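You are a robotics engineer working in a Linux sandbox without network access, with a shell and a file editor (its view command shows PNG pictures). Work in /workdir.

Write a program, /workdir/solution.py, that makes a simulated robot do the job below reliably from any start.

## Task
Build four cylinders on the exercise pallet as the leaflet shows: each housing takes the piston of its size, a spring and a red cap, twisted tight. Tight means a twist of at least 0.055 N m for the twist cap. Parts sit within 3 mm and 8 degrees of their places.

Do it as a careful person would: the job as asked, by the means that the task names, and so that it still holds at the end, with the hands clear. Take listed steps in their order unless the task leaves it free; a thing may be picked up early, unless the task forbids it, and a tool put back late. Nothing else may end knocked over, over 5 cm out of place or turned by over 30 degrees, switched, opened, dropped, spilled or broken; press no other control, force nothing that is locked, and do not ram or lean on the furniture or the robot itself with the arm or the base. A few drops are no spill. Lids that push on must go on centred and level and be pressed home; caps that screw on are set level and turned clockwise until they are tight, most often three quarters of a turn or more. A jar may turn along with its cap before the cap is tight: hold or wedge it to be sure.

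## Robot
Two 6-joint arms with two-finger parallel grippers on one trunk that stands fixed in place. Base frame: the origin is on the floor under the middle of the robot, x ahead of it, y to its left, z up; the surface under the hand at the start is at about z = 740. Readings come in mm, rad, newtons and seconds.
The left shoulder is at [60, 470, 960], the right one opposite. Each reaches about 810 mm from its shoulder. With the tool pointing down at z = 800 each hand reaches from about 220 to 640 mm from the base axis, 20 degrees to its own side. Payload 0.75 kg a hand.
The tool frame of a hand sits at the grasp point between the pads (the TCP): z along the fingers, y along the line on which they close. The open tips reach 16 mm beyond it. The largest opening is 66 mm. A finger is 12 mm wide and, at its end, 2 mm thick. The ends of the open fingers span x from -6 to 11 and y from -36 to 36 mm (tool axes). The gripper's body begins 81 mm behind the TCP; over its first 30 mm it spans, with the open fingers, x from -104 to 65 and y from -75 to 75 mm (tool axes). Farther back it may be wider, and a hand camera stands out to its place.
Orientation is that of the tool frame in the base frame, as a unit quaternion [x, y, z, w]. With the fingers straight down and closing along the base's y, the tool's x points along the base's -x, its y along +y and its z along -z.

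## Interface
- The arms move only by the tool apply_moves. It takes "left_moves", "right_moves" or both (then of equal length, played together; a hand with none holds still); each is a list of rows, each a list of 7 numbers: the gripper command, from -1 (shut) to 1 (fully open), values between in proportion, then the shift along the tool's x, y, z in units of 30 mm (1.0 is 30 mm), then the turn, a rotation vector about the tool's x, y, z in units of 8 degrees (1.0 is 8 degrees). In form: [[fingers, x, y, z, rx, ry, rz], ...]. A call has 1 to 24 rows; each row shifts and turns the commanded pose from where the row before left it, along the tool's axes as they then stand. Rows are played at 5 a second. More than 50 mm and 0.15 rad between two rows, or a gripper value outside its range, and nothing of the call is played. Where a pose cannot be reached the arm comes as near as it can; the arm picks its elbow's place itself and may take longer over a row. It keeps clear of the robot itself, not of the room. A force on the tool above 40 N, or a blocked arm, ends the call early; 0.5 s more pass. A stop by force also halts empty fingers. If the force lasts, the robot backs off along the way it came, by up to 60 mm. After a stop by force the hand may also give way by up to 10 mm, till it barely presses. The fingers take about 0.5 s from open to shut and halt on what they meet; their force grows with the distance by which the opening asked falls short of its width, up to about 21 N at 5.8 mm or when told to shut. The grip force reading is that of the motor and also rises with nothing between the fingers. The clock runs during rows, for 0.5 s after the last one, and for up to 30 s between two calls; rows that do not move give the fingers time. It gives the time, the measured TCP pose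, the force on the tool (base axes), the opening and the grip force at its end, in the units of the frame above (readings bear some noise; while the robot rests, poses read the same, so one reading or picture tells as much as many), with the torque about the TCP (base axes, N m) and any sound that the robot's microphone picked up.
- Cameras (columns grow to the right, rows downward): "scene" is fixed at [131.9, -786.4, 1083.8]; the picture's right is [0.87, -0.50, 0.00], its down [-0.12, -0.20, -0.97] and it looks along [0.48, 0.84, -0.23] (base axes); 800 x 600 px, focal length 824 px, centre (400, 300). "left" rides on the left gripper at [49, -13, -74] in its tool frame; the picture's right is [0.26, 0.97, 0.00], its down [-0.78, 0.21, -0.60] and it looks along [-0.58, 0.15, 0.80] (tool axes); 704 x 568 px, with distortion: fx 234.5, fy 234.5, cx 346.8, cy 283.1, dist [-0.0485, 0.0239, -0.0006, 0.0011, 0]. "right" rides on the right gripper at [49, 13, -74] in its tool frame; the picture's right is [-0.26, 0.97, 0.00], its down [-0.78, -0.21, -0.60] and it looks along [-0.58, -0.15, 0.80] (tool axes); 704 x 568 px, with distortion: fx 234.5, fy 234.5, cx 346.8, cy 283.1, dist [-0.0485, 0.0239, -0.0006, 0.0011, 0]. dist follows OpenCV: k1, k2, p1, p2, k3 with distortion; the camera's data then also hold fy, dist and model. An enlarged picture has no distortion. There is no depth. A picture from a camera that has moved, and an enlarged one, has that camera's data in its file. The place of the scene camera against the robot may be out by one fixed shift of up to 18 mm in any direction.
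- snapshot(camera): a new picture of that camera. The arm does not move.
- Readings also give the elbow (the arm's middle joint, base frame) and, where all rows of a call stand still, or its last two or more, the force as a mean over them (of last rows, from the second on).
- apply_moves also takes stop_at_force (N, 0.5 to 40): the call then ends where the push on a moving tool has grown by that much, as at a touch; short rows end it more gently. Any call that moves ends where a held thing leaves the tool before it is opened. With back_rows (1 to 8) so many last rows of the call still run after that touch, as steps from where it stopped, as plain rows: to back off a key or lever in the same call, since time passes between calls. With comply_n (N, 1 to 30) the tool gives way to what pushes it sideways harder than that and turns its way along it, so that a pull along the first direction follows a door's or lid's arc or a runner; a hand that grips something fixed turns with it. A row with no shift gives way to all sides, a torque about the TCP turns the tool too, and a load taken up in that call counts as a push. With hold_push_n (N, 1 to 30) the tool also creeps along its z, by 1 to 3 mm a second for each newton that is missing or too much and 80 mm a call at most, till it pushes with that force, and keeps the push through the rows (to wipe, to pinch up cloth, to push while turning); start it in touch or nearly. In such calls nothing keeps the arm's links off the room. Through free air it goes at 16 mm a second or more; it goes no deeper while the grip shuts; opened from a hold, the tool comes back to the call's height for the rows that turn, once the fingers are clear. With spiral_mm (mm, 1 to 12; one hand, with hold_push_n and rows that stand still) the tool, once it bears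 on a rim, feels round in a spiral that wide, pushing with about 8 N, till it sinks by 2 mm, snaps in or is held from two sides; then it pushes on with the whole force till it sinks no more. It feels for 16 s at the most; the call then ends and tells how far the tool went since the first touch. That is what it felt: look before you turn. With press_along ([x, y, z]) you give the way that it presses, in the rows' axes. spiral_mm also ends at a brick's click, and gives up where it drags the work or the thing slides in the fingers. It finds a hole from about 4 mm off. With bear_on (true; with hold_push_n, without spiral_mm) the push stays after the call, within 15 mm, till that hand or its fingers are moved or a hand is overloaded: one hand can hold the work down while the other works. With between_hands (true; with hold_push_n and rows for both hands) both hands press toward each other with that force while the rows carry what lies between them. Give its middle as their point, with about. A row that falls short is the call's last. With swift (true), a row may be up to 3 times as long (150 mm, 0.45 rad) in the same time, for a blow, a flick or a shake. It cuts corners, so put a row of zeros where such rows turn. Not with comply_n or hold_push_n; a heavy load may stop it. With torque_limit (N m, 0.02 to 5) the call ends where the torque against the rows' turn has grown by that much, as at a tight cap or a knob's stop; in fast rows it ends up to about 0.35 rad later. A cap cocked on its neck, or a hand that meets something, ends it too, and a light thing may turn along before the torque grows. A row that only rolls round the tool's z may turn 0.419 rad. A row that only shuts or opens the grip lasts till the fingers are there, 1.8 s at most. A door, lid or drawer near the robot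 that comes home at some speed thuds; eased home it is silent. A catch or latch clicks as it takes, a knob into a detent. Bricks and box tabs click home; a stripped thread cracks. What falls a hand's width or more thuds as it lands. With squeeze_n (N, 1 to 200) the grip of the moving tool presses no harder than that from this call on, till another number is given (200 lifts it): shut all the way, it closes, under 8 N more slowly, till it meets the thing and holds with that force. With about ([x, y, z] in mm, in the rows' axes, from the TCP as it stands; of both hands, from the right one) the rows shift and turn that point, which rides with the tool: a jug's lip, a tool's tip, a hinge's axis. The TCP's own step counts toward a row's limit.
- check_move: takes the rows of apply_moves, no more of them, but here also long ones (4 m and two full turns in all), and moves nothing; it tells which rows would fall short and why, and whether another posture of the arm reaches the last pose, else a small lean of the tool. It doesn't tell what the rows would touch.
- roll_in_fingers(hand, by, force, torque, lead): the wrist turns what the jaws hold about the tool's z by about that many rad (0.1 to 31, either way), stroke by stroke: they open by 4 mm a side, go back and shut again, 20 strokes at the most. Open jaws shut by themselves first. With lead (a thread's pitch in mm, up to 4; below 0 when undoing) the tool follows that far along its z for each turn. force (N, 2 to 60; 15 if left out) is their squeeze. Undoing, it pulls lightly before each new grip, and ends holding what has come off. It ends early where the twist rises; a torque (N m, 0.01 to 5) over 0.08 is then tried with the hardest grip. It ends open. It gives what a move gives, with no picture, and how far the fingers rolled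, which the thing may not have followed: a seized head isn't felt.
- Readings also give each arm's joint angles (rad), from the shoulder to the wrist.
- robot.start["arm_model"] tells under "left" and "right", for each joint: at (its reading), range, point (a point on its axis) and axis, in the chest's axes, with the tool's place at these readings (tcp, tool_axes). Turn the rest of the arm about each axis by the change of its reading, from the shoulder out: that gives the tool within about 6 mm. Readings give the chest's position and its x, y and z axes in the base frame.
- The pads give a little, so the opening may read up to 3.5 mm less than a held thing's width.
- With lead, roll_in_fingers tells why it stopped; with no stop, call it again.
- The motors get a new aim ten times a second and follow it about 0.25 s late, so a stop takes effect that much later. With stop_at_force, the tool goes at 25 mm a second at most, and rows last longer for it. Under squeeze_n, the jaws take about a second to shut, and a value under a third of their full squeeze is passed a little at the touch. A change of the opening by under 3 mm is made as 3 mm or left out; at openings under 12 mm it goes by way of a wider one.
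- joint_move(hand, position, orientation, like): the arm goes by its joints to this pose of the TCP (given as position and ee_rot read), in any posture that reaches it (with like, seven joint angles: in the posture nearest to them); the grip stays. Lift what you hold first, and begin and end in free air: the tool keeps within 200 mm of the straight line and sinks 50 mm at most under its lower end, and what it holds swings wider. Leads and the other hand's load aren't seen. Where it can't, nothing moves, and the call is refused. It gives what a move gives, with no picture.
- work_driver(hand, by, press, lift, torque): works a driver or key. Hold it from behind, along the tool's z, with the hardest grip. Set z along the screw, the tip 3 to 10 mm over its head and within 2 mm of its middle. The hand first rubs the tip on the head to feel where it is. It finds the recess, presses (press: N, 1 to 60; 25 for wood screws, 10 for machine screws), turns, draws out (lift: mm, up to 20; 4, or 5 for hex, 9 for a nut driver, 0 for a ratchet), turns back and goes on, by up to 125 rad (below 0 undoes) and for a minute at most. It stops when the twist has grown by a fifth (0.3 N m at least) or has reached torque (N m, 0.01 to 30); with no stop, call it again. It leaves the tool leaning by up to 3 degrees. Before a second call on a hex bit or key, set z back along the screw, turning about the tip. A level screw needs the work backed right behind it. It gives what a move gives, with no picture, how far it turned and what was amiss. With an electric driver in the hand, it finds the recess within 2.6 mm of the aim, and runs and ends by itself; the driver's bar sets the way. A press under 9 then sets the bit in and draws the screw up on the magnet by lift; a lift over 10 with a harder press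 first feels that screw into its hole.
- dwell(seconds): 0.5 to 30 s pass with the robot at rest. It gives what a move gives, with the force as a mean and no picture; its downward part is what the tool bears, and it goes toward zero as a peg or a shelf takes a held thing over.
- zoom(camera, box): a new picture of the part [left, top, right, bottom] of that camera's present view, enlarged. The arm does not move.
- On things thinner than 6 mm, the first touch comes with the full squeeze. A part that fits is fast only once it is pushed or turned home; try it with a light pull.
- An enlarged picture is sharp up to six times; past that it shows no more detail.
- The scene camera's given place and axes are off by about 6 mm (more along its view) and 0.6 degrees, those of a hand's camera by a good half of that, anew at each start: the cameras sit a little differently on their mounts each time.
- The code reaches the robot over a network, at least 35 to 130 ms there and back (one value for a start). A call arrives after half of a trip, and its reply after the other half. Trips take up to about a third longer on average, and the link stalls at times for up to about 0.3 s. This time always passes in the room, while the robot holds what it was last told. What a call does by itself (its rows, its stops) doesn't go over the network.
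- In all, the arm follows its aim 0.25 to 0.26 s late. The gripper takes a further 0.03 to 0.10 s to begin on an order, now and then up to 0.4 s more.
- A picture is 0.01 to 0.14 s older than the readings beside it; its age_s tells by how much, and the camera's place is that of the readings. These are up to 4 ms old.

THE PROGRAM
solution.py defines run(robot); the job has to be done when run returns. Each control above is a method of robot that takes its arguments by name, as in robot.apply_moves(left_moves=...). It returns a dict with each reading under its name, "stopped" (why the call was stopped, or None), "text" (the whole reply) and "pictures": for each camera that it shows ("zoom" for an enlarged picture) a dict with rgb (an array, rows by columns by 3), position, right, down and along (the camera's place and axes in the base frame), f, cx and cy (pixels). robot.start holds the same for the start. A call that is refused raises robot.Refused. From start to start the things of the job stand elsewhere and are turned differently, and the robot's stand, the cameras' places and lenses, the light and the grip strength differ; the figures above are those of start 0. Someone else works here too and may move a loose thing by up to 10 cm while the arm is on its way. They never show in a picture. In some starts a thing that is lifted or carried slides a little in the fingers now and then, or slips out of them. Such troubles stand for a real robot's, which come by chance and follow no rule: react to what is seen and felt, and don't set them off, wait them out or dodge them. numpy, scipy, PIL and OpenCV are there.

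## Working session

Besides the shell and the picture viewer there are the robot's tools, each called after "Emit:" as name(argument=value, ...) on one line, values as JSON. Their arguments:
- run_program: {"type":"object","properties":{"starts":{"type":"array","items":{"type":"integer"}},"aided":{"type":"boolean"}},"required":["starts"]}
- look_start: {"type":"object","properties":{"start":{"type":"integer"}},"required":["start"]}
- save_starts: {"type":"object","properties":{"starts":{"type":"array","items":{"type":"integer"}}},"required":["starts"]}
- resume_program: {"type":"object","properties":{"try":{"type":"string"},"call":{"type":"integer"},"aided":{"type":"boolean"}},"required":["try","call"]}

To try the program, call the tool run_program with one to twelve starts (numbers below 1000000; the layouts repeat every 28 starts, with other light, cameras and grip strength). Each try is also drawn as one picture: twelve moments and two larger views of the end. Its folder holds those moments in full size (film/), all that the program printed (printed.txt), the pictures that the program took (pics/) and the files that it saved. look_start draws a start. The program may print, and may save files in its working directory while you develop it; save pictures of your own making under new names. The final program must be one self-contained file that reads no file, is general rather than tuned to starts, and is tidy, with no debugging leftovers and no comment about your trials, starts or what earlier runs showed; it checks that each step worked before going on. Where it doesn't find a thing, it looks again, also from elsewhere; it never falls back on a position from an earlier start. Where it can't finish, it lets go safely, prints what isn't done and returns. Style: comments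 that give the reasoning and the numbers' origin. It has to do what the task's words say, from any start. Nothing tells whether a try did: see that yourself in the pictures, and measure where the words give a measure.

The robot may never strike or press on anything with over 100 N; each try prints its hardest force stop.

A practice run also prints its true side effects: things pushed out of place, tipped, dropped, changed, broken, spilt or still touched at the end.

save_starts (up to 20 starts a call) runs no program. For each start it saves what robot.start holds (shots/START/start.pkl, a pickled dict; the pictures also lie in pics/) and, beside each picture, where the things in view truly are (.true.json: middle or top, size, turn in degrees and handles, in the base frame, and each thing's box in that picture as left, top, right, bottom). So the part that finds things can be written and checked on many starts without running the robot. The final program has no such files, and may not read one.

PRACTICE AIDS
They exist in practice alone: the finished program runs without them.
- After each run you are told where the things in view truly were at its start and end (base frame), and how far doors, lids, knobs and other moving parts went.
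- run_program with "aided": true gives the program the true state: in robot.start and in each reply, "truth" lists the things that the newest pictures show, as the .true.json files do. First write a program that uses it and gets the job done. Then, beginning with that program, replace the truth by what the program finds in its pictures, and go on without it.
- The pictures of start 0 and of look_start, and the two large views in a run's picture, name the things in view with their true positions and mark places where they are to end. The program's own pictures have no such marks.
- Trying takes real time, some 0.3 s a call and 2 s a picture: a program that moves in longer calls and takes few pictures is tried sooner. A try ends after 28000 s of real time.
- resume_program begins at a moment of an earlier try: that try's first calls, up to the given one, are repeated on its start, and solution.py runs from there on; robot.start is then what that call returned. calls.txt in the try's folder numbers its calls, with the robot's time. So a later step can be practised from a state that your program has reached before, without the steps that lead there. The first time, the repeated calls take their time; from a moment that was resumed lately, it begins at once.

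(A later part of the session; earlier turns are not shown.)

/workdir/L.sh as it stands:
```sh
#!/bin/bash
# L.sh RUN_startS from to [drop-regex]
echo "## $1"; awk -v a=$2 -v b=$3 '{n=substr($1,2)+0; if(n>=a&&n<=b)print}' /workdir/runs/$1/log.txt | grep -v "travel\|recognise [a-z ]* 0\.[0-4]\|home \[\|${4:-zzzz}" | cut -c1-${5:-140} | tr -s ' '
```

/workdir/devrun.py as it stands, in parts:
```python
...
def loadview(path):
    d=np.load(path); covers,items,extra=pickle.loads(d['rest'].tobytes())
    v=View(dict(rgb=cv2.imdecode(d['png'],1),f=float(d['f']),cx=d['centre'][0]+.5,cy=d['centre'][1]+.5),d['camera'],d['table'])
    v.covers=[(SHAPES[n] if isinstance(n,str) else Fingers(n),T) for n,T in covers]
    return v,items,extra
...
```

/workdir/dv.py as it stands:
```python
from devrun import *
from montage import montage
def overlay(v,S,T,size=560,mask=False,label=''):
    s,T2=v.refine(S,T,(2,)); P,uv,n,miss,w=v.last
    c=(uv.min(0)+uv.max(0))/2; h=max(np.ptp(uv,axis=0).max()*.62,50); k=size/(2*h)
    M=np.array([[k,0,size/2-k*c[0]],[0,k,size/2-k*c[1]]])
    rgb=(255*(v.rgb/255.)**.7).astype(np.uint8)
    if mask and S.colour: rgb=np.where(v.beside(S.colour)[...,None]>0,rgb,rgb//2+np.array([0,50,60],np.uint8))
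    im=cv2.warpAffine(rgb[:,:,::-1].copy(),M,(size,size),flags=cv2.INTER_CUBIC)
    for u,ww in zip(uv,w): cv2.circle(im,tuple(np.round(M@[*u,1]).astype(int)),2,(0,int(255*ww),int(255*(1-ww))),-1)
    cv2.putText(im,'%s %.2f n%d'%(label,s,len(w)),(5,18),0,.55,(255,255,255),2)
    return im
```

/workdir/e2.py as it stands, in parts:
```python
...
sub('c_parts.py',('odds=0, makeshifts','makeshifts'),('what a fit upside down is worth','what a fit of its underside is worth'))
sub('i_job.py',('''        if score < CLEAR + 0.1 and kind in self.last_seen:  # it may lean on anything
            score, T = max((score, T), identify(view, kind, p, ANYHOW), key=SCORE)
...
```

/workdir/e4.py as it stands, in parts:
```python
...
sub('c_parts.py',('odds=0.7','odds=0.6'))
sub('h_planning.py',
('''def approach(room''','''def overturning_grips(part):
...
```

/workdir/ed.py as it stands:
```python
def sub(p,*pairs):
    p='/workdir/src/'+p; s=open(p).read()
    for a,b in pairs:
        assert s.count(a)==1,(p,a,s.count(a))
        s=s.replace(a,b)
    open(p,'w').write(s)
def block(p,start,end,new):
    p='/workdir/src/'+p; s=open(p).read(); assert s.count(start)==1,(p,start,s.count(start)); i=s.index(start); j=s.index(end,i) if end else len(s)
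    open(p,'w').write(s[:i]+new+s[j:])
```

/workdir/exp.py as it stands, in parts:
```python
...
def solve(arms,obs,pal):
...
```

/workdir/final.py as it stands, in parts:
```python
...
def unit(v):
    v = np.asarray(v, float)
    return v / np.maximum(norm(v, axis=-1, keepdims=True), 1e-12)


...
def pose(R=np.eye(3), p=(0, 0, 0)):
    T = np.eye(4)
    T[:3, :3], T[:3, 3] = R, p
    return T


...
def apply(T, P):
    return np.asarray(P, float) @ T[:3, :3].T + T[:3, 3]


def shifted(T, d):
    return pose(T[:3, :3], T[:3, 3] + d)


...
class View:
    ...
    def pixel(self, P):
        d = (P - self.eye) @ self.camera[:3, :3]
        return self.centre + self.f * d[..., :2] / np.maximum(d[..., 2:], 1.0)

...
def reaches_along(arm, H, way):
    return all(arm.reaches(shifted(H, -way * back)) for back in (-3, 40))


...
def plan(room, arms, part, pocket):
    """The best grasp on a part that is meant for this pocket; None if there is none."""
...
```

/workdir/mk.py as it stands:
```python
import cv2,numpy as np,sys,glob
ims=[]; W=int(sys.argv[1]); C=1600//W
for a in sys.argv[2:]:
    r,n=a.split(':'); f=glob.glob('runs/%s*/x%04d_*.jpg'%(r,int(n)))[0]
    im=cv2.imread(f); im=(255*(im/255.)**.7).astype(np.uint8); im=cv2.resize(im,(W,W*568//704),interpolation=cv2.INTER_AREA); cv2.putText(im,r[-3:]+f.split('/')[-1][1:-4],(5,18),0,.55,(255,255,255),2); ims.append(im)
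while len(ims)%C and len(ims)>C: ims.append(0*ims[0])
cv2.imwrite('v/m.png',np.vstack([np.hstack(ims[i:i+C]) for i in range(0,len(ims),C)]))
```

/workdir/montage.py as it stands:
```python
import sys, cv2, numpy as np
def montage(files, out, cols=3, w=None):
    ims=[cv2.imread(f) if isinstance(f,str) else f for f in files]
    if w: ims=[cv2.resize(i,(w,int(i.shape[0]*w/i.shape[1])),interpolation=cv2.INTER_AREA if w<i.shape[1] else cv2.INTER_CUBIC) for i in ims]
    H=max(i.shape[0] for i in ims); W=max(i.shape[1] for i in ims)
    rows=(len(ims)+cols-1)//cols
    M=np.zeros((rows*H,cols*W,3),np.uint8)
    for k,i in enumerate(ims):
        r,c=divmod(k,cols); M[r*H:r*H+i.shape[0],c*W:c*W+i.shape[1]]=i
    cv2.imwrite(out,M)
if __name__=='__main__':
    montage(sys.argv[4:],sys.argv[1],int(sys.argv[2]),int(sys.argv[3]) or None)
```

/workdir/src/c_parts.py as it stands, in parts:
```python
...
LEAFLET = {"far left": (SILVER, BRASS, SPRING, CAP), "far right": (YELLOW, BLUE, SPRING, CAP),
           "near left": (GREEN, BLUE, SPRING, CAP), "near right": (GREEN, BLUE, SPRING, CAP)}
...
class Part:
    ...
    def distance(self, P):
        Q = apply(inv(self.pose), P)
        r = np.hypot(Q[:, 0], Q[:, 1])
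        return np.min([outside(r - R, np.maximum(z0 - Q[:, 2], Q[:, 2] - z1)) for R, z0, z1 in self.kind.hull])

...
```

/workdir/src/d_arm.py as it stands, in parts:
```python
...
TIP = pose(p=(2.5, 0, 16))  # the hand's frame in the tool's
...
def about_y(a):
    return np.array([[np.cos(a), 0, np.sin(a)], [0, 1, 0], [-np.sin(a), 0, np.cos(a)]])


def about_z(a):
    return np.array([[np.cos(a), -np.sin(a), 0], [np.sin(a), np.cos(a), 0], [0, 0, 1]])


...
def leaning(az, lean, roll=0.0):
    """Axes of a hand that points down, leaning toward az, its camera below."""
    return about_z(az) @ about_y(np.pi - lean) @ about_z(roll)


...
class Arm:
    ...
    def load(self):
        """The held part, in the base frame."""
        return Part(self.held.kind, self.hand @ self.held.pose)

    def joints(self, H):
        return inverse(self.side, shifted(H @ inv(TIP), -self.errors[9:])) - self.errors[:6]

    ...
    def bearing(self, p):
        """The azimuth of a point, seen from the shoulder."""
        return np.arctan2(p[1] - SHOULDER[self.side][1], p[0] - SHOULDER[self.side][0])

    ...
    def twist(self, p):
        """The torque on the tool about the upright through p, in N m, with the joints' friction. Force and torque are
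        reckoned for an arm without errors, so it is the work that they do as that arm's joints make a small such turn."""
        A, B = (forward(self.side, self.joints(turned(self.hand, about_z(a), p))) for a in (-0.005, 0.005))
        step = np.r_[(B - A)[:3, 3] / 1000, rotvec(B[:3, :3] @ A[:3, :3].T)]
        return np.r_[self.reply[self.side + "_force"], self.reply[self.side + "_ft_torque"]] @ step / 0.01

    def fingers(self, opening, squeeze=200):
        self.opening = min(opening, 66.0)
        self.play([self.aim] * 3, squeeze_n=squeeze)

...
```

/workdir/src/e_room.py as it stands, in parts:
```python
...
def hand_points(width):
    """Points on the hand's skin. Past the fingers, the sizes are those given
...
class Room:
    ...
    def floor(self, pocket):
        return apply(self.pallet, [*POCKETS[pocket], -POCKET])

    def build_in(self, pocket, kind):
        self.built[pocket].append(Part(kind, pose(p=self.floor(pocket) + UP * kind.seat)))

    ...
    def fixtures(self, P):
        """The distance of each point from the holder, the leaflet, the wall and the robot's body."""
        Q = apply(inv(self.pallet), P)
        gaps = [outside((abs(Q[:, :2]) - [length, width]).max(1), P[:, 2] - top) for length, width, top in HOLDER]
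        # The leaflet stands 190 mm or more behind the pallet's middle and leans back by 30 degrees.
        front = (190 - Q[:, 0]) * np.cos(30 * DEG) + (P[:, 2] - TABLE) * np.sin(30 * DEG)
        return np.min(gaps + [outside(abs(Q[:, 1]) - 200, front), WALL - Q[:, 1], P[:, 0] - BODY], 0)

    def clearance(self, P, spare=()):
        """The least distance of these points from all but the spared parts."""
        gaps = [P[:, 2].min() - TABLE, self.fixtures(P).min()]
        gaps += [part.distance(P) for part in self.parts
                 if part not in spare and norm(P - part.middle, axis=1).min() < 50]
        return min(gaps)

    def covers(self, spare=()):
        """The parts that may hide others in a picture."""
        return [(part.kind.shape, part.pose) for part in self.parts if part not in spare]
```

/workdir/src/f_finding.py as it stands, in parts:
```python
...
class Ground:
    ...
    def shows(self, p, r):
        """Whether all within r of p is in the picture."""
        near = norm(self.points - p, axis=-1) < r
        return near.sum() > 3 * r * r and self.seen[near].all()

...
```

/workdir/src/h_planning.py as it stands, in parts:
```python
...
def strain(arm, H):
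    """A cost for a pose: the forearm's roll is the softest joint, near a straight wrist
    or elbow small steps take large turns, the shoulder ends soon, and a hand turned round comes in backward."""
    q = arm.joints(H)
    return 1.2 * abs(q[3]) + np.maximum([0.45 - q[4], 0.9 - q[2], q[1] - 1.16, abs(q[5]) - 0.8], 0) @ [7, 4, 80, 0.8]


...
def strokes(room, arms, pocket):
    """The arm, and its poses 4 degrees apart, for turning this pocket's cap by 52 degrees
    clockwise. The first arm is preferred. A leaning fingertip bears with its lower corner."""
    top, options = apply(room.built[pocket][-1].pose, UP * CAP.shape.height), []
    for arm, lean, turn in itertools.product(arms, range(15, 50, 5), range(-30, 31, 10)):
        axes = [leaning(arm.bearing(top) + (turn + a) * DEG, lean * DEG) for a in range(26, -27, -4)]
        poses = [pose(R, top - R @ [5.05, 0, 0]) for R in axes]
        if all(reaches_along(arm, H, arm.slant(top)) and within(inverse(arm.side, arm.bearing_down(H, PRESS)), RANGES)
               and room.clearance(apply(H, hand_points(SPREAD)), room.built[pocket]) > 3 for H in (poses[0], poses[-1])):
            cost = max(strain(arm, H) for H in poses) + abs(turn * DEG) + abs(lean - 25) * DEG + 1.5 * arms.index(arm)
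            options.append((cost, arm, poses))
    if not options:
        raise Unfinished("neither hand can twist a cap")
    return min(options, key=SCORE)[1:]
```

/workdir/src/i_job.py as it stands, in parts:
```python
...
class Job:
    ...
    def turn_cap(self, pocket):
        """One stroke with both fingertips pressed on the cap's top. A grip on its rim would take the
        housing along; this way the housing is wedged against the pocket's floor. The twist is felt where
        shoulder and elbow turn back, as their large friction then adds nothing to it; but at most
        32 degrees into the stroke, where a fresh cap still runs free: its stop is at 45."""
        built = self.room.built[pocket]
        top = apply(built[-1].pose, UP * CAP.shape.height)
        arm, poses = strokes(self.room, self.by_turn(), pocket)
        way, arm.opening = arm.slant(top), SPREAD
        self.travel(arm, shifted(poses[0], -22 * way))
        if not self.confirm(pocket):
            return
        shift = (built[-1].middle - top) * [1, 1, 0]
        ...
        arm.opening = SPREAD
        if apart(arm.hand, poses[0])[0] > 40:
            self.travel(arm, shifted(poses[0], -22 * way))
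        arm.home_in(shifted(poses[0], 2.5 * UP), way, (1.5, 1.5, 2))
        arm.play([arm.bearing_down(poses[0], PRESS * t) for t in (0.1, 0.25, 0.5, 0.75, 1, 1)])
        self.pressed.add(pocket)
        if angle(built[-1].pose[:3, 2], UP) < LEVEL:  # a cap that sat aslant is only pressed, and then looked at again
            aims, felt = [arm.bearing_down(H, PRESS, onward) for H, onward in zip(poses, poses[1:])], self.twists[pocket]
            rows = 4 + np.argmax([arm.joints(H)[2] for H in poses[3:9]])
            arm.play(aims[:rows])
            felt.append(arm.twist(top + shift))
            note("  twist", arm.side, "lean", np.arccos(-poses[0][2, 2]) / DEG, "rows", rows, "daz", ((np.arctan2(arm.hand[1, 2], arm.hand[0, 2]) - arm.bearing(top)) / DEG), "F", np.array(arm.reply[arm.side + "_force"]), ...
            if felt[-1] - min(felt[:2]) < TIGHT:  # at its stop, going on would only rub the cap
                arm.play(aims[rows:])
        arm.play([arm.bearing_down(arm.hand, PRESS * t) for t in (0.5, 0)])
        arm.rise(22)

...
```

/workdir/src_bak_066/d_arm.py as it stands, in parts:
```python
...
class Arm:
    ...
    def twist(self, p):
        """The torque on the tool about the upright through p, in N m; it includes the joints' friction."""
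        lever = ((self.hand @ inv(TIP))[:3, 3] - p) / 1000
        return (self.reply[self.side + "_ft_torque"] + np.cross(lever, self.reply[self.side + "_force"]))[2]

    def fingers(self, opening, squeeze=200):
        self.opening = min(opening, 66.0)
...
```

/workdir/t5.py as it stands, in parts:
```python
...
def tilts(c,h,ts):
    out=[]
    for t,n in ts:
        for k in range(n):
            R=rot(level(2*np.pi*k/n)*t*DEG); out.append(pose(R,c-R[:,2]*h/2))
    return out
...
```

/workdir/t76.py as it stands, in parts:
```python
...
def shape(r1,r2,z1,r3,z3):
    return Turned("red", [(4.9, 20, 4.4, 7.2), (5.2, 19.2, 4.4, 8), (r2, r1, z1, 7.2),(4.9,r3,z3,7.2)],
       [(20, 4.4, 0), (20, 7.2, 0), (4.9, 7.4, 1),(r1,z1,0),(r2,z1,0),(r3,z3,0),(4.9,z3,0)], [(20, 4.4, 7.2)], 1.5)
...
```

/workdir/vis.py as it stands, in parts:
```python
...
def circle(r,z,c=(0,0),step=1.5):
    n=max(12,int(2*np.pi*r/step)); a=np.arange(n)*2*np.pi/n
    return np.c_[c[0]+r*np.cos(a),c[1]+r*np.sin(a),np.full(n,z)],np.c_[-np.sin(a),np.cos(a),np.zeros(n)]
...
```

```bash
cd /workdir && python3 - <<'E'
from ed import *
block('d_arm.py','''        """The torque on the tool about the upright''','''    def fingers(''','''        """The torque on the tool about the upright through p, in N m; it includes the joints' friction."""
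        lever = ((self.hand @ inv(TIP))[:3, 3] - p) / 1000
        return (self.reply[self.side + "_ft_torque"] + np.cross(lever, self.reply[self.side + "_force"]))[2]

''')
sub('i_job.py',
('''this way the housing is wedged against the pocket's floor. The twist is felt where
        shoulder and elbow turn back, as their large friction then adds nothing to it; but at most
        32 degrees into the stroke, where a fresh cap still runs free: its stop is at 45."""''',
'''this way the housing is wedged against the pocket's floor. The twist is felt halfway,
        where a fresh cap still runs free (its stop is at 45 degrees). The hand then leans straight
        away from the shoulder, so the large friction of shoulder and elbow adds nothing to it."""'''),
('''            rows = 4 + np.argmax([arm.joints(H)[2] for H in poses[3:9]])
''','''            rows = len(poses) // 2 + 1
'''))
sub('h_planning.py',
('''for turning this pocket's cap by 52 degrees''','''for turning this pocket's cap by 56 degrees'''),
('''    for arm, lean, turn in itertools.product(arms, range(15, 50, 5), range(-30, 31, 10)):
        axes = [leaning(arm.bearing(top) + (turn + a) * DEG, lean * DEG) for a in range(26, -27, -4)]''',
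'''    for arm, lean in itertools.product(arms, range(15, 51, 5)):
        axes = [leaning(arm.bearing(top) + turn * DEG, lean * DEG) for turn in range(28, -29, -4)]'''),
('''max(strain(arm, H) for H in poses) + abs(turn * DEG) + abs''','''max(strain(arm, H) for H in poses) + abs'''))
E
cat > t94.py <<'E'
from dv import *
for d in sorted(glob.glob('runs/06[2467]_*')):
    f=d[5:]+'/ck_end.pkl'
    if not os.path.exists('runs/'+f): continue
    job=load(f); r=[]
    for p in LEAFLET:
        o=[]
        for a in job.arms:
            try: arm,poses=strokes(job.room,[a],p); o.append('%s%d'%(arm.side[0],round(np.arccos(-poses[0][2,2])/DEG)))
            except Unfinished: o.append('--')
        r.append('/'.join(o))
    print(d[-3:],*r,end=' | ')
E
python3 t94.py; echo; ./L.sh 067_start342 480 700 "lower\|held\|home\|housing" 130 | head -70
```

```text
292 l30/-- l45/r45 l15/r35 l20/r20 | 293 l30/-- l45/r45 l15/r40 l20/r25 | 295 l30/-- l45/r45 l15/r35 l20/r20 | 296 l30/-- l40/r45 l15/r35 l20/r20 | 297 l20/-- l30/-- l15/r50 l15/r30 | 298 l30/-- l40/r45 l15/r35 l20/r20 | 299 l30/-- l45/r45 l15/r35 l20/r20 | 300 l30/-- l45/r45 l15/r40 l20/r25 | 301 l30/-- l45/r45 l15/r35 l20/r20 | 302 l35/-- l45/r45 l15/r40 l25/r25 | 303 l30/-- l45/r45 l15/r35 l20/r20 | 316 l30/-- l45/r45 l15/r40 l20/r25 | 317 l30/-- l45/r40 l15/r35 l20/r20 | 318 l30/-- l45/r45 l15/r35 l20/r20 | 319 l30/-- l40/r45 l15/r40 l20/r25 | 320 l30/-- l45/r45 l15/r35 l20/r20 | 321 l30/-- l45/r45 l15/r40 l20/r25 | 322 l35/-- l45/r45 l15/r35 l25/r20 | 323 l30/-- l45/r45 l15/r35 l20/r20 | 324 l30/-- l40/r45 l15/r35 l20/r20 | 325 l20/-- l30/-- l15/r50 l15/r30 | 326 l30/-- l45/r45 l15/r35 l20/r25 | 327 l30/-- l45/r45 l15/r35 l20/r20 | 340 l25/-- l40/r45 l15/r35 l20/r20 | 341 l25/-- l35/-- l15/r45 l15/r30 | 345 l30/-- l45/r40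 l15/r35 l20/r20 | 346 l30/-- l45/r45 l15/r35 l20/r20 | 347 l30/-- l40/r45 l15/r40 l20/r25 | 349 l30/-- l45/r45 l15/r40 l20/r25 | 350 l35/-- l45/r45 l15/r35 l25/r20 | 351 l30/-- l45/r45 l15/r35 l20/r20 | 320 l30/-- l45/r45 l15/r35 l20/r20 | 341 l25/-- l35/-- l15/r45 l15/r30 | 343 l30/-- l45/r45 l15/r40 l20/r25 | 344 l30/-- l45/r45 l15/r40 l20/r25 | 347 l30/-- l40/r45 l15/r40 l20/r25 | 348 l30/-- l45/r45 l15/r35 l20/r20 | 349 l30/-- l45/r45 l15/r40 l20/r25 | 352 l30/-- l40/r45 l15/r35 l20/r20 | 355 l30/-- l45/r45 l15/r35 l20/r20 | 358 l35/-- l45/r45 l15/r40 l25/r25 | 
## 067_start342
#482 recognise black spring 0.90 [664. -67.1 744.7] tilt 90.59 low 737.78 out True
#482 grasp right cost 53.26 lean 47.00 pitch 110.08 way [-0. -0. -1.] span 19 open 35
#485 watch black spring 0.86 moved [-0.5 1. -1. ] tilt 90.58 low 738.96
#490 watch black spring 0.82 moved [-0. -0.6 -0.2] tilt 90.62 low 738.74
#490 MISHAP the hand did not get to the black spring
#498 recognise black spring 0.82 [ 660.7 -251.7 754.9] tilt 0.60 low 746.08 out True
#500 grasp right cost 0.26 lean 25.00 pitch 25.00 way [ 0.5 0.4 -1. ] span 14 open 30
#502 watch black spring 0.88 moved [-0.4 0.4 1.4] tilt 0.47 low 747.52
#505 watch black spring 0.82 moved [-0.4 -0. 0.5] tilt 0.36 low 748.04
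#506 shut miss [0.9 0.1 0.3] w 13.90
#520 down [ 0.1 -0.1 20.1] spare 3.68 tilt [-8. 0.5]
#524 seated? black spring True 0.55 [-0.3 -0.2 -0.8] tilt 0.00
#524 ===== 2 near right t 836 real 805
#527 recognise black spring 0.90 [663.6 -67.2 744.4] tilt 90.56 low 737.49 out True
#527 grasp right cost 52.06 lean 47.00 pitch 110.08 way [ 0.2 0.2 -1. ] span 19 open 35
#530 watch black spring 0.86 moved [ 0.2 1. -1. ] tilt 90.58 low 738.94
#535 watch black spring 0.82 moved [-0.4 -0.3 -0.4] tilt 90.61 low 738.53
#535 MISHAP the hand did not get to the black spring
#541 recognise black spring 0.90 [663.7 -67.7 744.5] tilt 90.75 low 737.51 out True
#541 grasp right cost 56.66 lean 47.00 pitch 110.08 way [ 0.2 0.2 -1. ] span 19 open 35
#544 watch black spring 0.86 moved [ 0.1 1.6 -0.8] tilt 90.47 low 739.15
#550 watch black spring 0.80 moved [-0.3 -0.5 -0.4] tilt 90.60 low 738.85
#550 MISHAP the hand did not get to the black spring
#556 recognise black spring 0.90 [664. -67.4 744.8] tilt 90.60 low 737.81 out True
#556 grasp right cost 63.55 lean 47.00 pitch 110.08 way [-0. -0. -1.] span 19 open 30
#559 watch black spring 0.86 moved [-0.3 1.2 -1.1] tilt 90.51 low 738.90
#564 watch black spring 0.79 moved [-0.3 -0.5 0.1] tilt 90.51 low 739.09
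#564 MISHAP the hand did not get to the black spring
#570 recognise black spring 0.90 [663.9 -67.5 744.4] tilt 90.70 low 737.51 out True
#570 grasp right cost 67.74 lean 47.00 pitch 110.08 way [ 0.2 0.2 -1. ] span 19 open 35
#573 watch black spring 0.85 moved [-0.1 1.5 -1. ] tilt 90.54 low 738.93
#578 watch black spring 0.80 moved [-0.4 -0.6 0. ] tilt 90.56 low 738.97
#578 MISHAP the hand did not get to the black spring
#584 recognise black spring 0.90 [663.8 -67.1 744.6] tilt 90.65 low 737.69 out True
#584 grasp right cost 74.00 lean 47.00 pitch 110.08 way [-0. -0. -1.] span 19 open 35
#587 watch black spring 0.86 moved [-0. 0.6 -1. ] tilt 90.62 low 738.95
#592 watch black spring 0.80 moved [-0.6 -0.1 0.1] tilt 90.57 low 739.05
#592 MISHAP the hand did not get to the black spring
#598 recognise black spring 0.89 [663.7 -67.4 744.4] tilt 90.67 low 737.47 out True
#598 grasp right cost 78.57 lean 47.00 pitch 110.08 way [ 0.2 0.2 -1. ] span 19 open 30
#601 watch black spring 0.85 moved [ 0.2 1.3 -1.1] tilt 90.50 low 738.79
#606 watch black spring 0.79 moved [-0.2 -0.3 -0.2] tilt 90.57 low 738.77
#606 MISHAP the hand did not get to the black spring
#612 recognise red cap 0.78 [ 627.8 -117.2 764.2] tilt 14.13 low 756.66 out True
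#613 recognise black spring 0.90 [663.9 -67.6 744.5] tilt 90.71 low 737.59 out True
#613 MISHAP no way to grasp the black spring
#617 recognise red cap 0.82 [ 622.4 -186.5 763.3] tilt 0.98 low 759.04 out True
#618 recognise black spring 0.91 [663.5 -67.9 744.6] tilt 90.72 low 737.61 out True
#618 MISHAP no way to grasp the black spring
#622 recognise black spring 0.90 [664.1 -67.8 744.7] tilt 90.66 low 737.74 out True
#622 MISHAP no way to grasp the black spring
#626 recognise black spring 0.90 [663.8 -67.3 744.4] tilt 90.53 low 737.47 out True
#626 MISHAP no way to grasp the black spring
#630 recognise black spring 0.90 [664.1 -67.5 744.8] tilt 90.78 low 737.82 out True
#630 MISHAP no way to grasp the black spring
#634 recognise black spring 0.90 [663.9 -67.4 744.5] tilt 90.64 low 737.56 out True
#634 MISHAP no way to grasp the black spring
#638 recognise black spring 0.90 [664.1 -67.1 744.5] tilt 90.53 low 737.52 out True
#638 MISHAP no way to grasp the black spring
#642 recognise black spring 0.91 [663.9 -67.7 744.5] tilt 90.64 low 737.54 out True
#642 MISHAP no way to grasp the black spring
#646 recognise black spring 0.89 [664.3 -67.6 744.6] tilt 90.75 low 737.60 out True
#646 MISHAP no way to grasp the black spring
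#650 recognise black spring 0.90 [664.1 -67.5 744.6] tilt 90.63 low 737.66 out True
#650 MISHAP no way to grasp the black spring
#654 recognise black spring 0.90 [663.8 -67. 744.7] tilt 90.55 low 737.81 out True
#654 MISHAP no way to grasp the black spring
#658 recognise black spring 0.91 [663.7 -67.3 744.7] tilt 90.49 low 737.79 out True
#658 MISHAP no way to grasp the black spring
```

```bash
cd /workdir && awk '{n=substr($1,2)+0; if(n>=482&&n<=491)print}' runs/067_start342/log.txt | cut -c1-130; grep -l "" runs/*_start{6,34,62,90,118,146,174,202,230,258,286,314,342}/log.txt 2>/dev/null | while read f; do echo $f; grep -A12 "recognise black spring.*\[66[0-9.]* *-6" $f | grep "grasp\|shut\|MISHAP\|home" | head -5 | cut -c1-120; done | tail -32; cat > t95.py <<'E'
from dv import *
job=load('067_start342/ck_2_near_right.pkl'); room=job.room
for n in ('x0530_watch','x0535_watch'):
    v,items,extra=loadview(f'runs/067_start342/{n}.npz'); H=v.covers[0][1]
    hp=hand_points(35); P=apply(H,hp); f=room.fixtures(P)
    print(n,H[:3,3],'fix',f.min().round(1),hp[f.argmin()],P[f.argmin()],'az',np.arctan2(H[1,2],H[0,2])/DEG)
    for part in room.parts:
        d=np.array([part.distance(p[None]) for p in P])
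        if d.min()<15: print('  ',part.kind.name,part.middle,d.min().round(1),hp[d.argmin()])
E
python3 t95.py; python3 mk.py 530 067_start342:482 067_start342:485 067_start342:490 067_start342:525 2>&1 | tail -1; ls runs/067_start342/x052[4-7]*jpg
```

```text
#482   recognise black spring 0.90 [664.  -67.1 744.7] tilt 90.59 low 737.78 out True
#482  grasp right cost 53.26 lean 47.00 pitch 110.08 way [-0. -0. -1.] span 19 open 35
#482   travel right [625.5 -82.7 785.9] lift 0 rows 35 q [ 0.7  0.9  1.2 -0.9  0.3 -2.2]
#485   watch black spring 0.86 moved [-0.5  1.  -1. ] tilt 90.58 low 738.96
#488     home [ 4.7  2.3 12.8]
#489     home [ 5.5  1.4 16. ]
#490   watch black spring 0.82 moved [-0.  -0.6 -0.2] tilt 90.62 low 738.74
#490 MISHAP the hand did not get to the black spring
runs/050_start202/log.txt
#592 MISHAP no way to grasp the black spring
#599  grasp right cost 0.26 lean 25.00 pitch 25.00 way [ 0.5  0.4 -1. ] span 14 open 30
#603     home [ 0.1 -0.8  0.5]
#605   shut miss [ 0.6 -0.8 -0.1] w 14.00
#623 MISHAP no way to grasp the black spring
runs/051_start230/log.txt
#476  grasp right cost 51.34 lean 47.00 pitch 115.10 way [ 0.4  0.5 -1. ] span 19 open 35
#480     home [ 1.2  0.4 -0.7]
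#482   shut miss [ 1.5  1.1 -1. ] w 21.50
#494  grasp right cost 14.12 lean 44.37 pitch 135.00 way [ 0.1  0.6 -1. ] span 14 open 30
runs/054_start258/log.txt
#494  grasp right cost 47.62 lean 45.00 pitch 114.31 way [ 0.2  0.2 -1. ] span 19 open 35
#499     home [-0.2  0.1  0. ]
#501   shut miss [ 0.4 -0.1 -0.3] w 21.40
#513  grasp right cost 14.69 lean 44.83 pitch 135.00 way [ 0.1  0.6 -1. ] span 14 open 30
runs/060_start286/log.txt
#732  grasp right cost 47.37 lean 45.00 pitch 114.38 way [ 0.2  0.2 -1. ] span 19 open 35
#737     home [0.1 1.8 0.8]
#739   shut miss [-0.4  1.7  0.3] w 21.40
runs/063_start314/log.txt
runs/066_start342/log.txt
#479  grasp right cost 51.64 lean 47.00 pitch 115.28 way [ 0.4  0.5 -1. ] span 19 open 35
#483     home [ 0.8  0.1 -0.1]
#485   shut miss [ 0.6  0.6 -0.4] w 21.40
#496  grasp right cost 14.29 lean 44.58 pitch 135.00 way [ 0.1  0.6 -1. ] span 14 open 30
runs/067_start342/log.txt
#482  grasp right cost 53.26 lean 47.00 pitch 110.08 way [-0. -0. -1.] span 19 open 35
#488     home [ 4.7  2.3 12.8]
#489     home [ 5.5  1.4 16. ]
#490 MISHAP the hand did not get to the black spring
#527  grasp right cost 52.06 lean 47.00 pitch 110.08 way [ 0.2  0.2 -1. ] span 19 open 35
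x0530_watch [622.  -81.6 782.5] fix 25.7 [  0.  -19.2   0. ] [614.8 -63.8 782.5] az 21.891906856892717
x0535_watch [670.4 -63.6 759.8] fix 4.6 [-20.8 -40.5 -46. ] [610.6 -43.8 774.4] az 21.924406255226977
   red cap [ 606.9 -126.2  761.3] 14.1 [-25.6  47.  -60. ]
   black spring [662.1 -67.7 745.8] 9.8 [-6.1 17.9 -3. ]
   yellow housing [573.1   1.6 801.5] 4.8 [-17.8 -78.  -94. ]
   black spring [573.1   1.7 804. ] 14.8 [ -2.5 -78.  -94. ]
IndexError: list index out of range
runs/067_start342/x0524_seated.jpg
runs/067_start342/x0526_scan.jpg
runs/067_start342/x0527_rec.jpg
```

```bash
cd /workdir && cat > t96.py <<'E'
from dv import *
job=load('067_start342/ck_2_near_right.pkl'); room=job.room
v,items,extra=loadview(f'runs/067_start342/x0535_watch.npz'); H=v.covers[0][1]
P=apply(H,hand_points(35)); low=P[P[:,2]<790]
print(low[np.argsort(low[:,2])][:60:3])
ims=[]
for f in sorted(glob.glob('runs/067_start342/x0[345]*_scan.npz')):
    v,_,_=loadview(f)
    if v.shows(np.array([[520,-124,750.]]))[0] and v.eye[1]<-100:
        im=v.rgb[:,:,::-1].copy()
        for p in low: cv2.circle(im,tuple(v.pixel(np.array([p[0],p[1],755])).astype(int)),1,(255,0,255) if p[2]<772 else (255,255,0),-1)
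        cv2.putText(im,f[-14:-9],(5,18),0,.55,(255,255,255),2); ims.append(im)
print(len(ims))
fl=sorted(glob.glob('runs/067_start342/film/*'));print([f.split('/')[-1] for f in fl])
cv2.imwrite('v/m.png',np.hstack([ims[0],ims[len(ims)//2]]))
E
python3 t96.py
```

```text
[[ 530.5 -148.6  754.5]
 [ 510.   -96.5  755. ]
 [ 660.9  -48.3  756.1]
 [ 671.2  -82.5  757. ]
 [ 669.9  -87.4  758.1]
 [ 653.8  -46.5  758.5]
 [ 666.9  -90.5  759.7]
 [ 663.4  -45.7  760. ]
 [ 675.7  -83.6  761.4]
 [ 660.6  -87.9  761.7]
 [ 646.7  -52.5  762. ]
 [ 672.6  -82.3  763.2]
 [ 659.3  -48.5  763.5]
 [ 666.5  -44.6  763.8]
 [ 641.   -54.1  764.4]
 [ 512.9 -135.6  764.7]
 [ 671.6  -88.7  765.5]
 [ 678.3  -79.8  765.8]
 [ 665.2  -46.5  766.2]
 [ 649.2  -93.8  766.7]]
3
['00_0s.png', '01_46s.png', '02_84s.png', '03_130s.png', '04_184s.png', '05_261s.png', '06_368s.png', '07_516s.png', '08_711s.png', '09_836s.png', '10_979s.png', '11_1118s.png']
```

View /workdir/v/m.png

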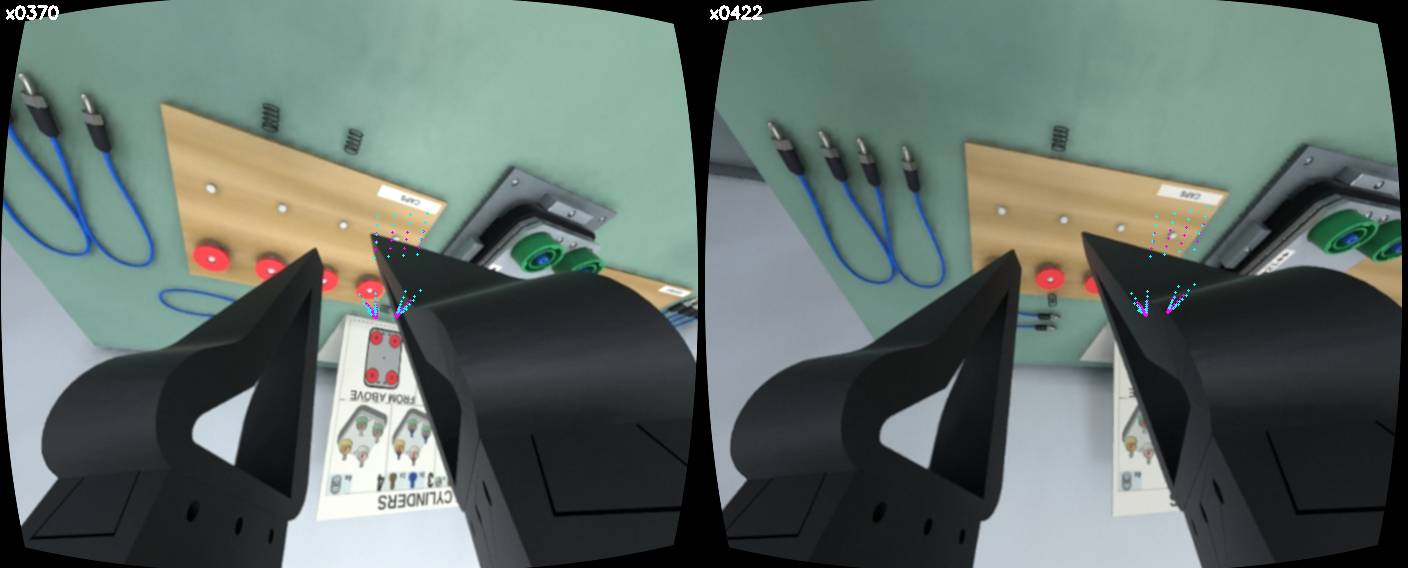

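```bash
cd /workdir && ./L.sh 067_start357 140 260 "lower\|held\|seated" 135 | head -60; python3 - <<'E'
import glob,json
f=sorted(glob.glob('/workdir/shots/*/pics/*scene*.true.json')+glob.glob('/workdir/shots/*/*.true.json'))[0]
T=json.load(open(f)); T=T['things'] if isinstance(T,dict) else T
for t in T:
    if 'board' in t['name'] or 'cap' in t['name']: print({k:v for k,v in t.items() if k!='box'})
E
```

```text
## 067_start357
#142 ===== 0 near right t 225 real 308
#147 recognise green housing 0.84 [680.6 84.6 752.6] tilt 0.44 low 739.95 out True
#147 MISHAP no way to grasp the green housing
#153 recognise green housing 0.84 [680.3 84.6 752.5] tilt 0.44 low 739.87 out True
#153 MISHAP no way to grasp the green housing
#159 recognise green housing 0.84 [680.6 84.5 752.4] tilt 0.37 low 739.77 out True
#159 MISHAP no way to grasp the green housing
#165 recognise green housing 0.85 [680.2 84.8 752.7] tilt 0.43 low 740.02 out True
#165 MISHAP no way to grasp the green housing
#171 recognise green housing 0.84 [680.8 84.5 752.7] tilt 0.37 low 740.03 out True
#171 MISHAP no way to grasp the green housing
#177 recognise green housing 0.84 [680.5 84.8 752.3] tilt 0.44 low 739.65 out True
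#177 MISHAP no way to grasp the green housing
#183 recognise green housing 0.84 [680.6 84.6 752.6] tilt 0.48 low 739.90 out True
#183 MISHAP no way to grasp the green housing
#189 recognise green housing 0.85 [680.4 84.7 752.6] tilt 0.40 low 739.93 out True
#189 MISHAP no way to grasp the green housing
#195 recognise green housing 0.84 [680.9 84.1 752.8] tilt 0.41 low 740.14 out True
#195 MISHAP no way to grasp the green housing
#201 recognise green housing 0.85 [681. 84.9 752.7] tilt 0.51 low 739.99 out True
#201 MISHAP no way to grasp the green housing
#207 recognise green housing 0.85 [680.3 84.6 752.5] tilt 0.35 low 739.85 out True
#207 MISHAP no way to grasp the green housing
#213 recognise green housing 0.85 [680.7 84.7 752.6] tilt 0.49 low 739.93 out True
#213 MISHAP no way to grasp the green housing
#219 recognise green housing 0.85 [680.3 84.6 752.4] tilt 0.40 low 739.73 out True
#219 MISHAP no way to grasp the green housing
#225 recognise green housing 0.85 [680.8 84.7 752.5] tilt 0.40 low 739.90 out True
#225 MISHAP no way to grasp the green housing
#231 recognise green housing 0.85 [680.5 84.8 752.6] tilt 0.49 low 739.96 out True
#231 MISHAP no way to grasp the green housing
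#237 recognise green housing 0.84 [680.8 84.9 752.6] tilt 0.50 low 739.95 out True
#237 MISHAP no way to grasp the green housing
#243 recognise green housing 0.85 [680.4 84.9 752.4] tilt 0.48 low 739.71 out True
#243 MISHAP no way to grasp the green housing
#249 recognise green housing 0.84 [680.5 84.9 752.5] tilt 0.47 low 739.87 out True
#249 MISHAP no way to grasp the green housing
#255 recognise green housing 0.84 [680.6 84.9 752.5] tilt 0.40 low 739.82 out True
#255 MISHAP no way to grasp the green housing
{'name': 'twist cap', 'centre': [611.0, -140.0, 762.0], 'size': [40.0, 40.0, 8.0], 'yaw': -89.0, 'tilt': 0, 'foot_top_z': [758.0, 766.0]}
{'name': 'twist cap', 'centre': [611.0, -210.0, 762.0], 'size': [40.0, 40.0, 8.0], 'yaw': -64.0, 'tilt': 0, 'foot_top_z': [758.0, 766.0]}
{'name': 'twist cap', 'centre': [612.0, -279.0, 762.0], 'size': [40.0, 40.0, 8.0], 'yaw': -39.0, 'tilt': 0, 'foot_top_z': [758.0, 766.0]}
{'name': 'twist cap', 'centre': [613.0, -349.0, 762.0], 'size': [40.0, 40.0, 8.0], 'yaw': -14.0, 'tilt': 0, 'foot_top_z': [758.0, 766.0]}
```

```bash
cd /workdir && ./L.sh 067_start357 20 146 "lower\|held\|seated\|  housing\|pallet" 125 | head -50; ls runs/067_start357/x00*_scan.jpg runs/067_start357/x01[0-4]*_scan.jpg | xargs -n1 basename | tr '\n' ' '
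```

```text
## 067_start357
#35 calibrated 0.27 [517. 36.7 792.7] -0.01 [array([-0.3, 0.2, -0.4, 1.4, 1.1, -3.4, -0.1, 0.3, -0.1]), array([-0.9, 0
#35 ===== 0 far left t 64 real 78
#38 recognise blue piston 0.74 [486.1 281.9 761.3] tilt 0.40 low 749.01 out True
#39 recognise blue piston 0.82 [545.9 231.6 759.9] tilt 0.38 low 747.61 out True
#40 recognise brass piston 0.82 [473.6 214.9 764.2] tilt 0.93 low 751.86 out True
#43 recognise green housing 0.81 [665.6 150.4 756.8] tilt 16.22 low 739.18 out True
#46 recognise yellow housing 0.79 [470.2 419.9 761.2] tilt 0.32 low 748.59 out True
#47 recognise blue piston 0.82 [589.7 428.8 760. ] tilt 0.33 low 747.77 out True
#50 recognise green housing 0.73 [646.7 429.5 760.6] tilt 0.24 low 747.98 out True
#51 recognise silver housing 0.83 [643.3 353.5 760.9] tilt 0.13 low 748.32 out True
#54 recognise silver housing 0.77 [643.4 353.3 761.2] tilt 0.15 low 748.62 out True
#54 grasp left cost 0.72 lean 25.00 pitch 25.00 way [ 0.6 0.1 -1. ] span 40 open 56
#56 watch silver housing 0.84 moved [-0.1 -0.3 -0.6] tilt 0.14 low 748.05
#60 watch silver housing 0.79 moved [ 0.1 -0. -0.1] tilt 0.11 low 747.95
#61 shut miss [ 0.2 -1. 0.4] w 38.50
#70 down [-0.7 -0.5 1.7] spare 1.30 tilt [ 4.2 -0.1]
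#73 ===== 0 far right t 117 real 177
#76 recognise yellow housing 0.82 [470. 420.3 761.3] tilt 0.26 low 748.72 out True
#77 grasp left cost 2.82 lean 40.00 pitch 40.00 way [ 0.6 0.1 -1. ] span 40 open 56
#80 watch yellow housing 0.87 moved [-0.2 0.4 -1.6] tilt 0.22 low 747.18
#84 watch yellow housing 0.85 moved [0. 0. 0.2] tilt 0.11 low 747.39
#85 shut miss [-0.1 -0.2 -0.2] w 38.80
#96 down [-1.3 -0.2 1.7] spare 1.22 tilt [ 4.5 -0.2]
#99 ===== 0 near left t 157 real 218
#102 recognise green housing 0.82 [666. 150.4 757.1] tilt 16.28 low 739.54 out True
#103 grasp left cost 4.78 lean 30.38 pitch 40.00 way [ 0.6 -0.1 -1. ] span 40 open 56
#105 watch green housing 0.00 moved [-35. 3.8 39.8] tilt 166.76 low 780.65
#105 MISHAP the green housing is not where it was
#110 recognise green housing 0.86 [680.6 84.8 752.4] tilt 0.38 low 739.76 out True
#114 recognise green housing 0.84 [680.5 84.9 752.5] tilt 0.42 low 739.88 out True
#114 MISHAP no way to grasp the green housing
#120 recognise green housing 0.74 [647.3 429.6 760.5] tilt 0.27 low 747.91 out True
#121 grasp left cost 0.15 lean 20.00 pitch 20.00 way [ 0.6 0.2 -1. ] span 40 open 56
#123 watch green housing 0.73 moved [-0.4 -0.7 -0.1] tilt 0.13 low 747.84
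#127 watch green housing 0.76 moved [-0.3 0.1 -0.2] tilt 0.10 low 747.67
#128 shut miss [ 0.9 -0.5 -0. ] w 38.80
#139 down [ 1.1 -0. 1.2] spare 1.75 tilt [ 3.5 -0.5]
#142 ===== 0 near right t 225 real 308
x0037_scan.jpg x0042_scan.jpg x0045_scan.jpg x0049_scan.jpg x0053_scan.jpg x0075_scan.jpg x0101_scan.jpg x0109_scan.jpg x0113_scan.jpg x0117_scan.jpg x0119_scan.jpg x0144_scan.jpg x0146_scan.jpg 
```

```bash
cd /workdir && cat > t97.py <<'E'
from dv import *
job=load('067_start357/ck_0_near_right.pkl'); room=job.room; room.loose=[]; room.tried=[]
for p in LEAFLET:
    if not room.built[p]: room.build_in(p,LEAFLET[p][0])
def place(kind,x,y,head=None):
    R=np.eye(3) if head is None else about_z(head*DEG)@about_y(kind.tilts[-1][0]*DEG)
    p=Part(kind,pose(R,np.array([x,y,750.])-R@kind.middle)); p.pose=shifted(p.pose,UP*(TABLE-p.lowest)); return p
def row(kind,x,head,ys):
    s=''
    for y in ys:
        p=place(kind,x,y,head)
        if room.fixtures(apply(p.pose,kind.skin)).min()<0: s+='  .'; continue
        g=plan(room,job.arms,p,'near right'); s+='%3d'%min(99,g.cost) if g else '  X'
    return s
if __name__=='__main__':
    ys=range(200,-141,-20)
    for a in sys.argv[1:]:
        k,h=a.split(':'); kind=globals()[k]; head=None if h=='s' else int(h)
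        print('%-10s'%a,''.join('%3d'%(y//10) for y in ys))
        for x in (700,680,660,640,600): print('%-10d'%x,row(kind,x,head,ys),flush=True)
E
(timeout 560 python3 t97.py GREEN:s CAP:s SPRING:s > o0.txt 2>&1 &  timeout 560 python3 t97.py BLUE:s BLUE:0 SPRING:90 > o1.txt 2>&1; wait; cat o0.txt o1.txt)
```

```text
GREEN:s     20 18 16 14 12 10  8  6  4  2  0 -2 -4 -6 -8-10-12-14
700          .  .  .  .  .  .  .  .  .  .  .  .  .  .  .  .  .  .
680          0  0  0  1  3 12  X  X  X  X  X  X  X  X 12  4  1  1
660          0  0  0  1  5  X  X  X  X  X  X  X  X  7  1  1  0  0
640          0  0  0  2  .  .  .  .  .  .  .  .  . 14  1  0  0  0
600          0  0  0  1  .  .  .  .  .  .  .  .  .  .  0  0  0  0
CAP:s       20 18 16 14 12 10  8  6  4  2  0 -2 -4 -6 -8-10-12-14
700          .  .  .  .  .  .  .  .  .  .  .  .  .  .  .  .  .  .
680          4  4  4  5 10  X  X  X  X  X  X  X  X  X  X  9  5  5
660          4  4  4  5 11  X  X  X  X  X  X  X  X 15  7  5  4  4
640          3  4  4  6  .  .  .  .  .  .  .  .  .  X  4  4  4  4
600          3  3  3  4  .  .  .  .  .  .  .  .  .  .  4  4  3  3
SPRING:s    20 18 16 14 12 10  8  6  4  2  0 -2 -4 -6 -8-10-12-14
700          .  .  .  .  .  .  .  .  .  .  .  .  .  .  .  .  .  .
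680          1  1  3  4  8 12  X  X  X  X  X  X  X  X 31 10  6  4
660          0  0  1  1  4 15  X  X  X  X  X  X  X 12  7  4  3  1
640          0  0  0  0 12  X  X  X  X  X  X  X  X  7  4  1  1  0
600          0  0  0  0  .  .  .  .  .  .  .  .  .  3  0  0  0  0
BLUE:s      20 18 16 14 12 10  8  6  4  2  0 -2 -4 -6 -8-10-12-14
700          .  .  .  .  .  .  .  .  .  .  .  .  .  .  .  .  .  .
680          0  0  0  0  2  3  X  X  X  X  X  X  X  X  8  2  1  0
660          0  0  0  0  1  4  X  X  X  X  X  X  X  3  1  0  0  0
640          0  0  0  0  2  X  X  X  X  X  X  X 11  1  1  0  0  0
600          0  0  0  0  .  .  .  .  .  .  .  .  .  0  0  0  0  0
BLUE:0      20 18 16 14 12 10  8  6  4  2  0 -2 -4 -6 -8-10-12-14
700          .  .  .  .  .  .  .  .  .  .  .  .  .  .  .  .  .  .
680         26 27 27 32 41  X  X  X  X  X  X  X  X  X 35 31 29 28
660         26 26 28 30 39  X  X  X  X  X  X  X  X 38 30 28 27 27
640         26 26 27 30  X  X  X  X  X  X  X  X  X 44 29 27 27 26
600         25 26 26 30  .  .  .  .  .  .  .  .  . 34 27 27 26 26
SPRING:90   20 18 16 14 12 10  8  6  4  2  0 -2 -4 -6 -8-10-12-14
700         32 32 32 41  X  X  X  X  X  X  X  X  X  X  X  X 45 36
680         31 31 32 34 41 52  X  X  X  X  X  X  X  X  X 37 33 32
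660         25 26 28 35 39 48  X  X  X  X  X  X  X 40 35 33 32 32
640         25 25 25 25 26  X  X  X  X  X  X  X  X 42 33 32 26 25
600         13 13 13 13  .  .  .  .  .  .  .  .  . 25 25 25 14 13
```

```bash
cd /workdir && cat > t98.py <<'E'
from t97 import *
for kind,x,y in ((GREEN,681,85),(GREEN,660,90),(GREEN,680,60),(GREEN,660,60),(GREEN,680,-60),(BLUE,680,80),(BLUE,650,80),(SPRING,680,80),(SPRING,650,80)):
    p=place(kind,x,y); arm=job.arms[y<0]; out=[]
    for h in (kind.grip,kind.shape.height-4,kind.shape.height-2):
        best=(-99,)
        for az in range(-40,41,3):
            for lean in list(range(30,56,2))+list(range(-30,-56,-2)):
                a=arm.bearing(p.middle)+az*DEG+(np.pi if lean<0 else 0)
                H=pose(leaning(a,lean*DEG),apply(p.pose,UP*h))
                if not reaches_along(arm,H,-UP): continue
                hp=hand_points(kind.width+7);P=apply(H,hp)
                c=room.clearance(P,[p])
                if c>best[0]: best=(round(c,1),az,lean)
        out.append((round(h),*best))
    print(kind.name,x,y,out)
E
python3 t98.py
```

```text
green housing 681 85 [(15, np.float64(-0.1), -16, 50), (21, np.float64(3.2), -19, 50), (23, np.float64(3.8), -22, 54)]
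green housing 660 90 [(15, np.float64(0.7), 8, 36), (21, np.float64(1.8), 14, -36), (23, np.float64(3.8), 17, -36)]
green housing 680 60 [(15, -99), (21, np.float64(-9.0), -7, -52), (23, np.float64(-7.0), -7, -52)]
green housing 660 60 [(15, np.float64(-6.1), -10, 44), (21, np.float64(-3.2), -10, 42), (23, np.float64(-2.5), -7, 42)]
green housing 680 -60 [(15, -99), (21, np.float64(8.4), 8, -52), (23, np.float64(14.0), 8, 52)]
blue piston 680 80 [(17, np.float64(0.5), -16, -50), (20, np.float64(4.7), -19, 52), (22, np.float64(6.0), -19, -50)]
blue piston 650 80 [(17, np.float64(0.7), -28, 42), (20, np.float64(1.3), -19, 36), (22, np.float64(2.2), -25, 40)]
black spring 680 80 [(12, np.float64(-4.8), -13, -50), (13, np.float64(-0.9), -16, 52), (15, np.float64(-0.6), -16, -50)]
black spring 650 80 [(12, np.float64(-2.4), -16, 36), (13, np.float64(-2.1), -7, 34), (15, np.float64(-2.0), -28, 44)]
```

```bash
cd /workdir && cat > t99.py <<'E'
from dv import *
# triangulate the bare pins from scans
rays={}
for run in ('067_start342','067_start344'):
  R=[]
  for f in sorted(glob.glob(f'runs/{run}/x0*_scan.npz')):
    v,_,_=loadview(f)
    for k,y in enumerate((-126,-195,-265,-334)):
        p=np.array([527,y,760.])
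        if not v.shows(p[None])[0] or v.eye[1]>-60: continue
        u=v.pixel(p).astype(int); w=v.rgb[max(0,u[1]-14):u[1]+15,max(0,u[0]-14):u[0]+15].astype(float)
        if w.shape[:2]!=(29,29): continue
        b=cv2.GaussianBlur(w[...,2]-0.5*w[...,0],(0,0),1.5); j,i=np.unravel_index(b.argmax(),b.shape)
        if b.max()-np.median(b)>25: R.append((k,v.eye,unit(v.ray(u+[i-14,j-14]))))
  for k in range(4):
    S=[(e,d) for kk,e,d in R if kk==k]
    if len(S)>2:
        A=sum(np.eye(3)-np.outer(d,d) for e,d in S); b=sum((np.eye(3)-np.outer(d,d))@e for e,d in S); x=np.linalg.solve(A,b)
        print(run,k,len(S),x,np.round([norm(np.cross(x-e,d)) for e,d in S],1)[:8])
  job=load(run+'/ck_2_near_right.pkl'); print([p.middle for p in job.room.loose if p.kind is CAP])
E
python3 t99.py
```

```text
067_start342 0 8 [ 517.9 -126.9  763.1] [ 3.1  7.5  4.1 24.7  5.4  6.8  5.2  2.9]
067_start342 1 10 [ 522.5 -195.   750.6] [0.8 0.8 2.2 0.9 0.8 0.8 1.  0.5]
067_start342 2 8 [ 522.2 -264.6  750.8] [0.4 0.5 1.  1.4 0.4 0.9 1.2 0.7]
067_start342 3 8 [ 521.8 -334.9  751.8] [0.1 0.3 0.7 1.  0.4 0.6 0.9 0.4]
[array([ 606.8, -265.7,  762.5]), array([ 606.9, -126.2,  761.3]), array([ 606.8, -195.9,  761.7]), array([ 606.4, -335.7,  762. ])]
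067_start344 0 12 [ 531.6 -121.3  752. ] [0.9 0.6 0.6 1.5 0.8 1.  1.6 0.4]
067_start344 1 12 [ 531.9 -190.7  752.4] [0.3 0.5 0.7 0.7 0.5 0.5 0.7 0.4]
067_start344 2 6 [ 532.6 -260.8  752.2] [0.8 0.6 1.2 0.4 1.3 0.4]
067_start344 3 5 [ 533.  -330.6  752.7] [0.4 1.1 1.2 0.8 1.3]
[array([ 618.2, -330. ,  762.4])]
```

```bash
cd /workdir && sed -n '486,491p;533,536p' runs/067_start342/calls.txt | tr '\n' ';'; cat > solution.py <<'E'
import cv2
def run(robot):
    r=robot.start
    print({k:r[k] for k in r if k.startswith('right_')})
    p=robot.snapshot(camera='scene')['pictures']['scene']
    import numpy as np
    d=np.array([600,-90,780])-np.array(p['position']); z=d@p['along']; u=p['cx']+p['f']*(d@p['right'])/z; v=p['cy']+p['f']*(d@p['down'])/z
    im=robot.zoom(camera='scene',box=[u-140,v-105,u+140,v+105])['pictures']['zoom']['rgb']
    cv2.imwrite('/workdir/v/m.png',(255*(im[:,:,::-1]/255.)**.6).astype('uint8'))
E
```

```text
486 777.6 s apply_moves;487 779.5 s apply_moves;488 781.0 s apply_moves;489 782.5 s apply_moves;490 782.7 s zoom;491 784.4 s apply_moves;533 855.9 s apply_moves;534 857.3 s apply_moves;535 857.5 s zoom;536 859.2 s apply_moves;
```

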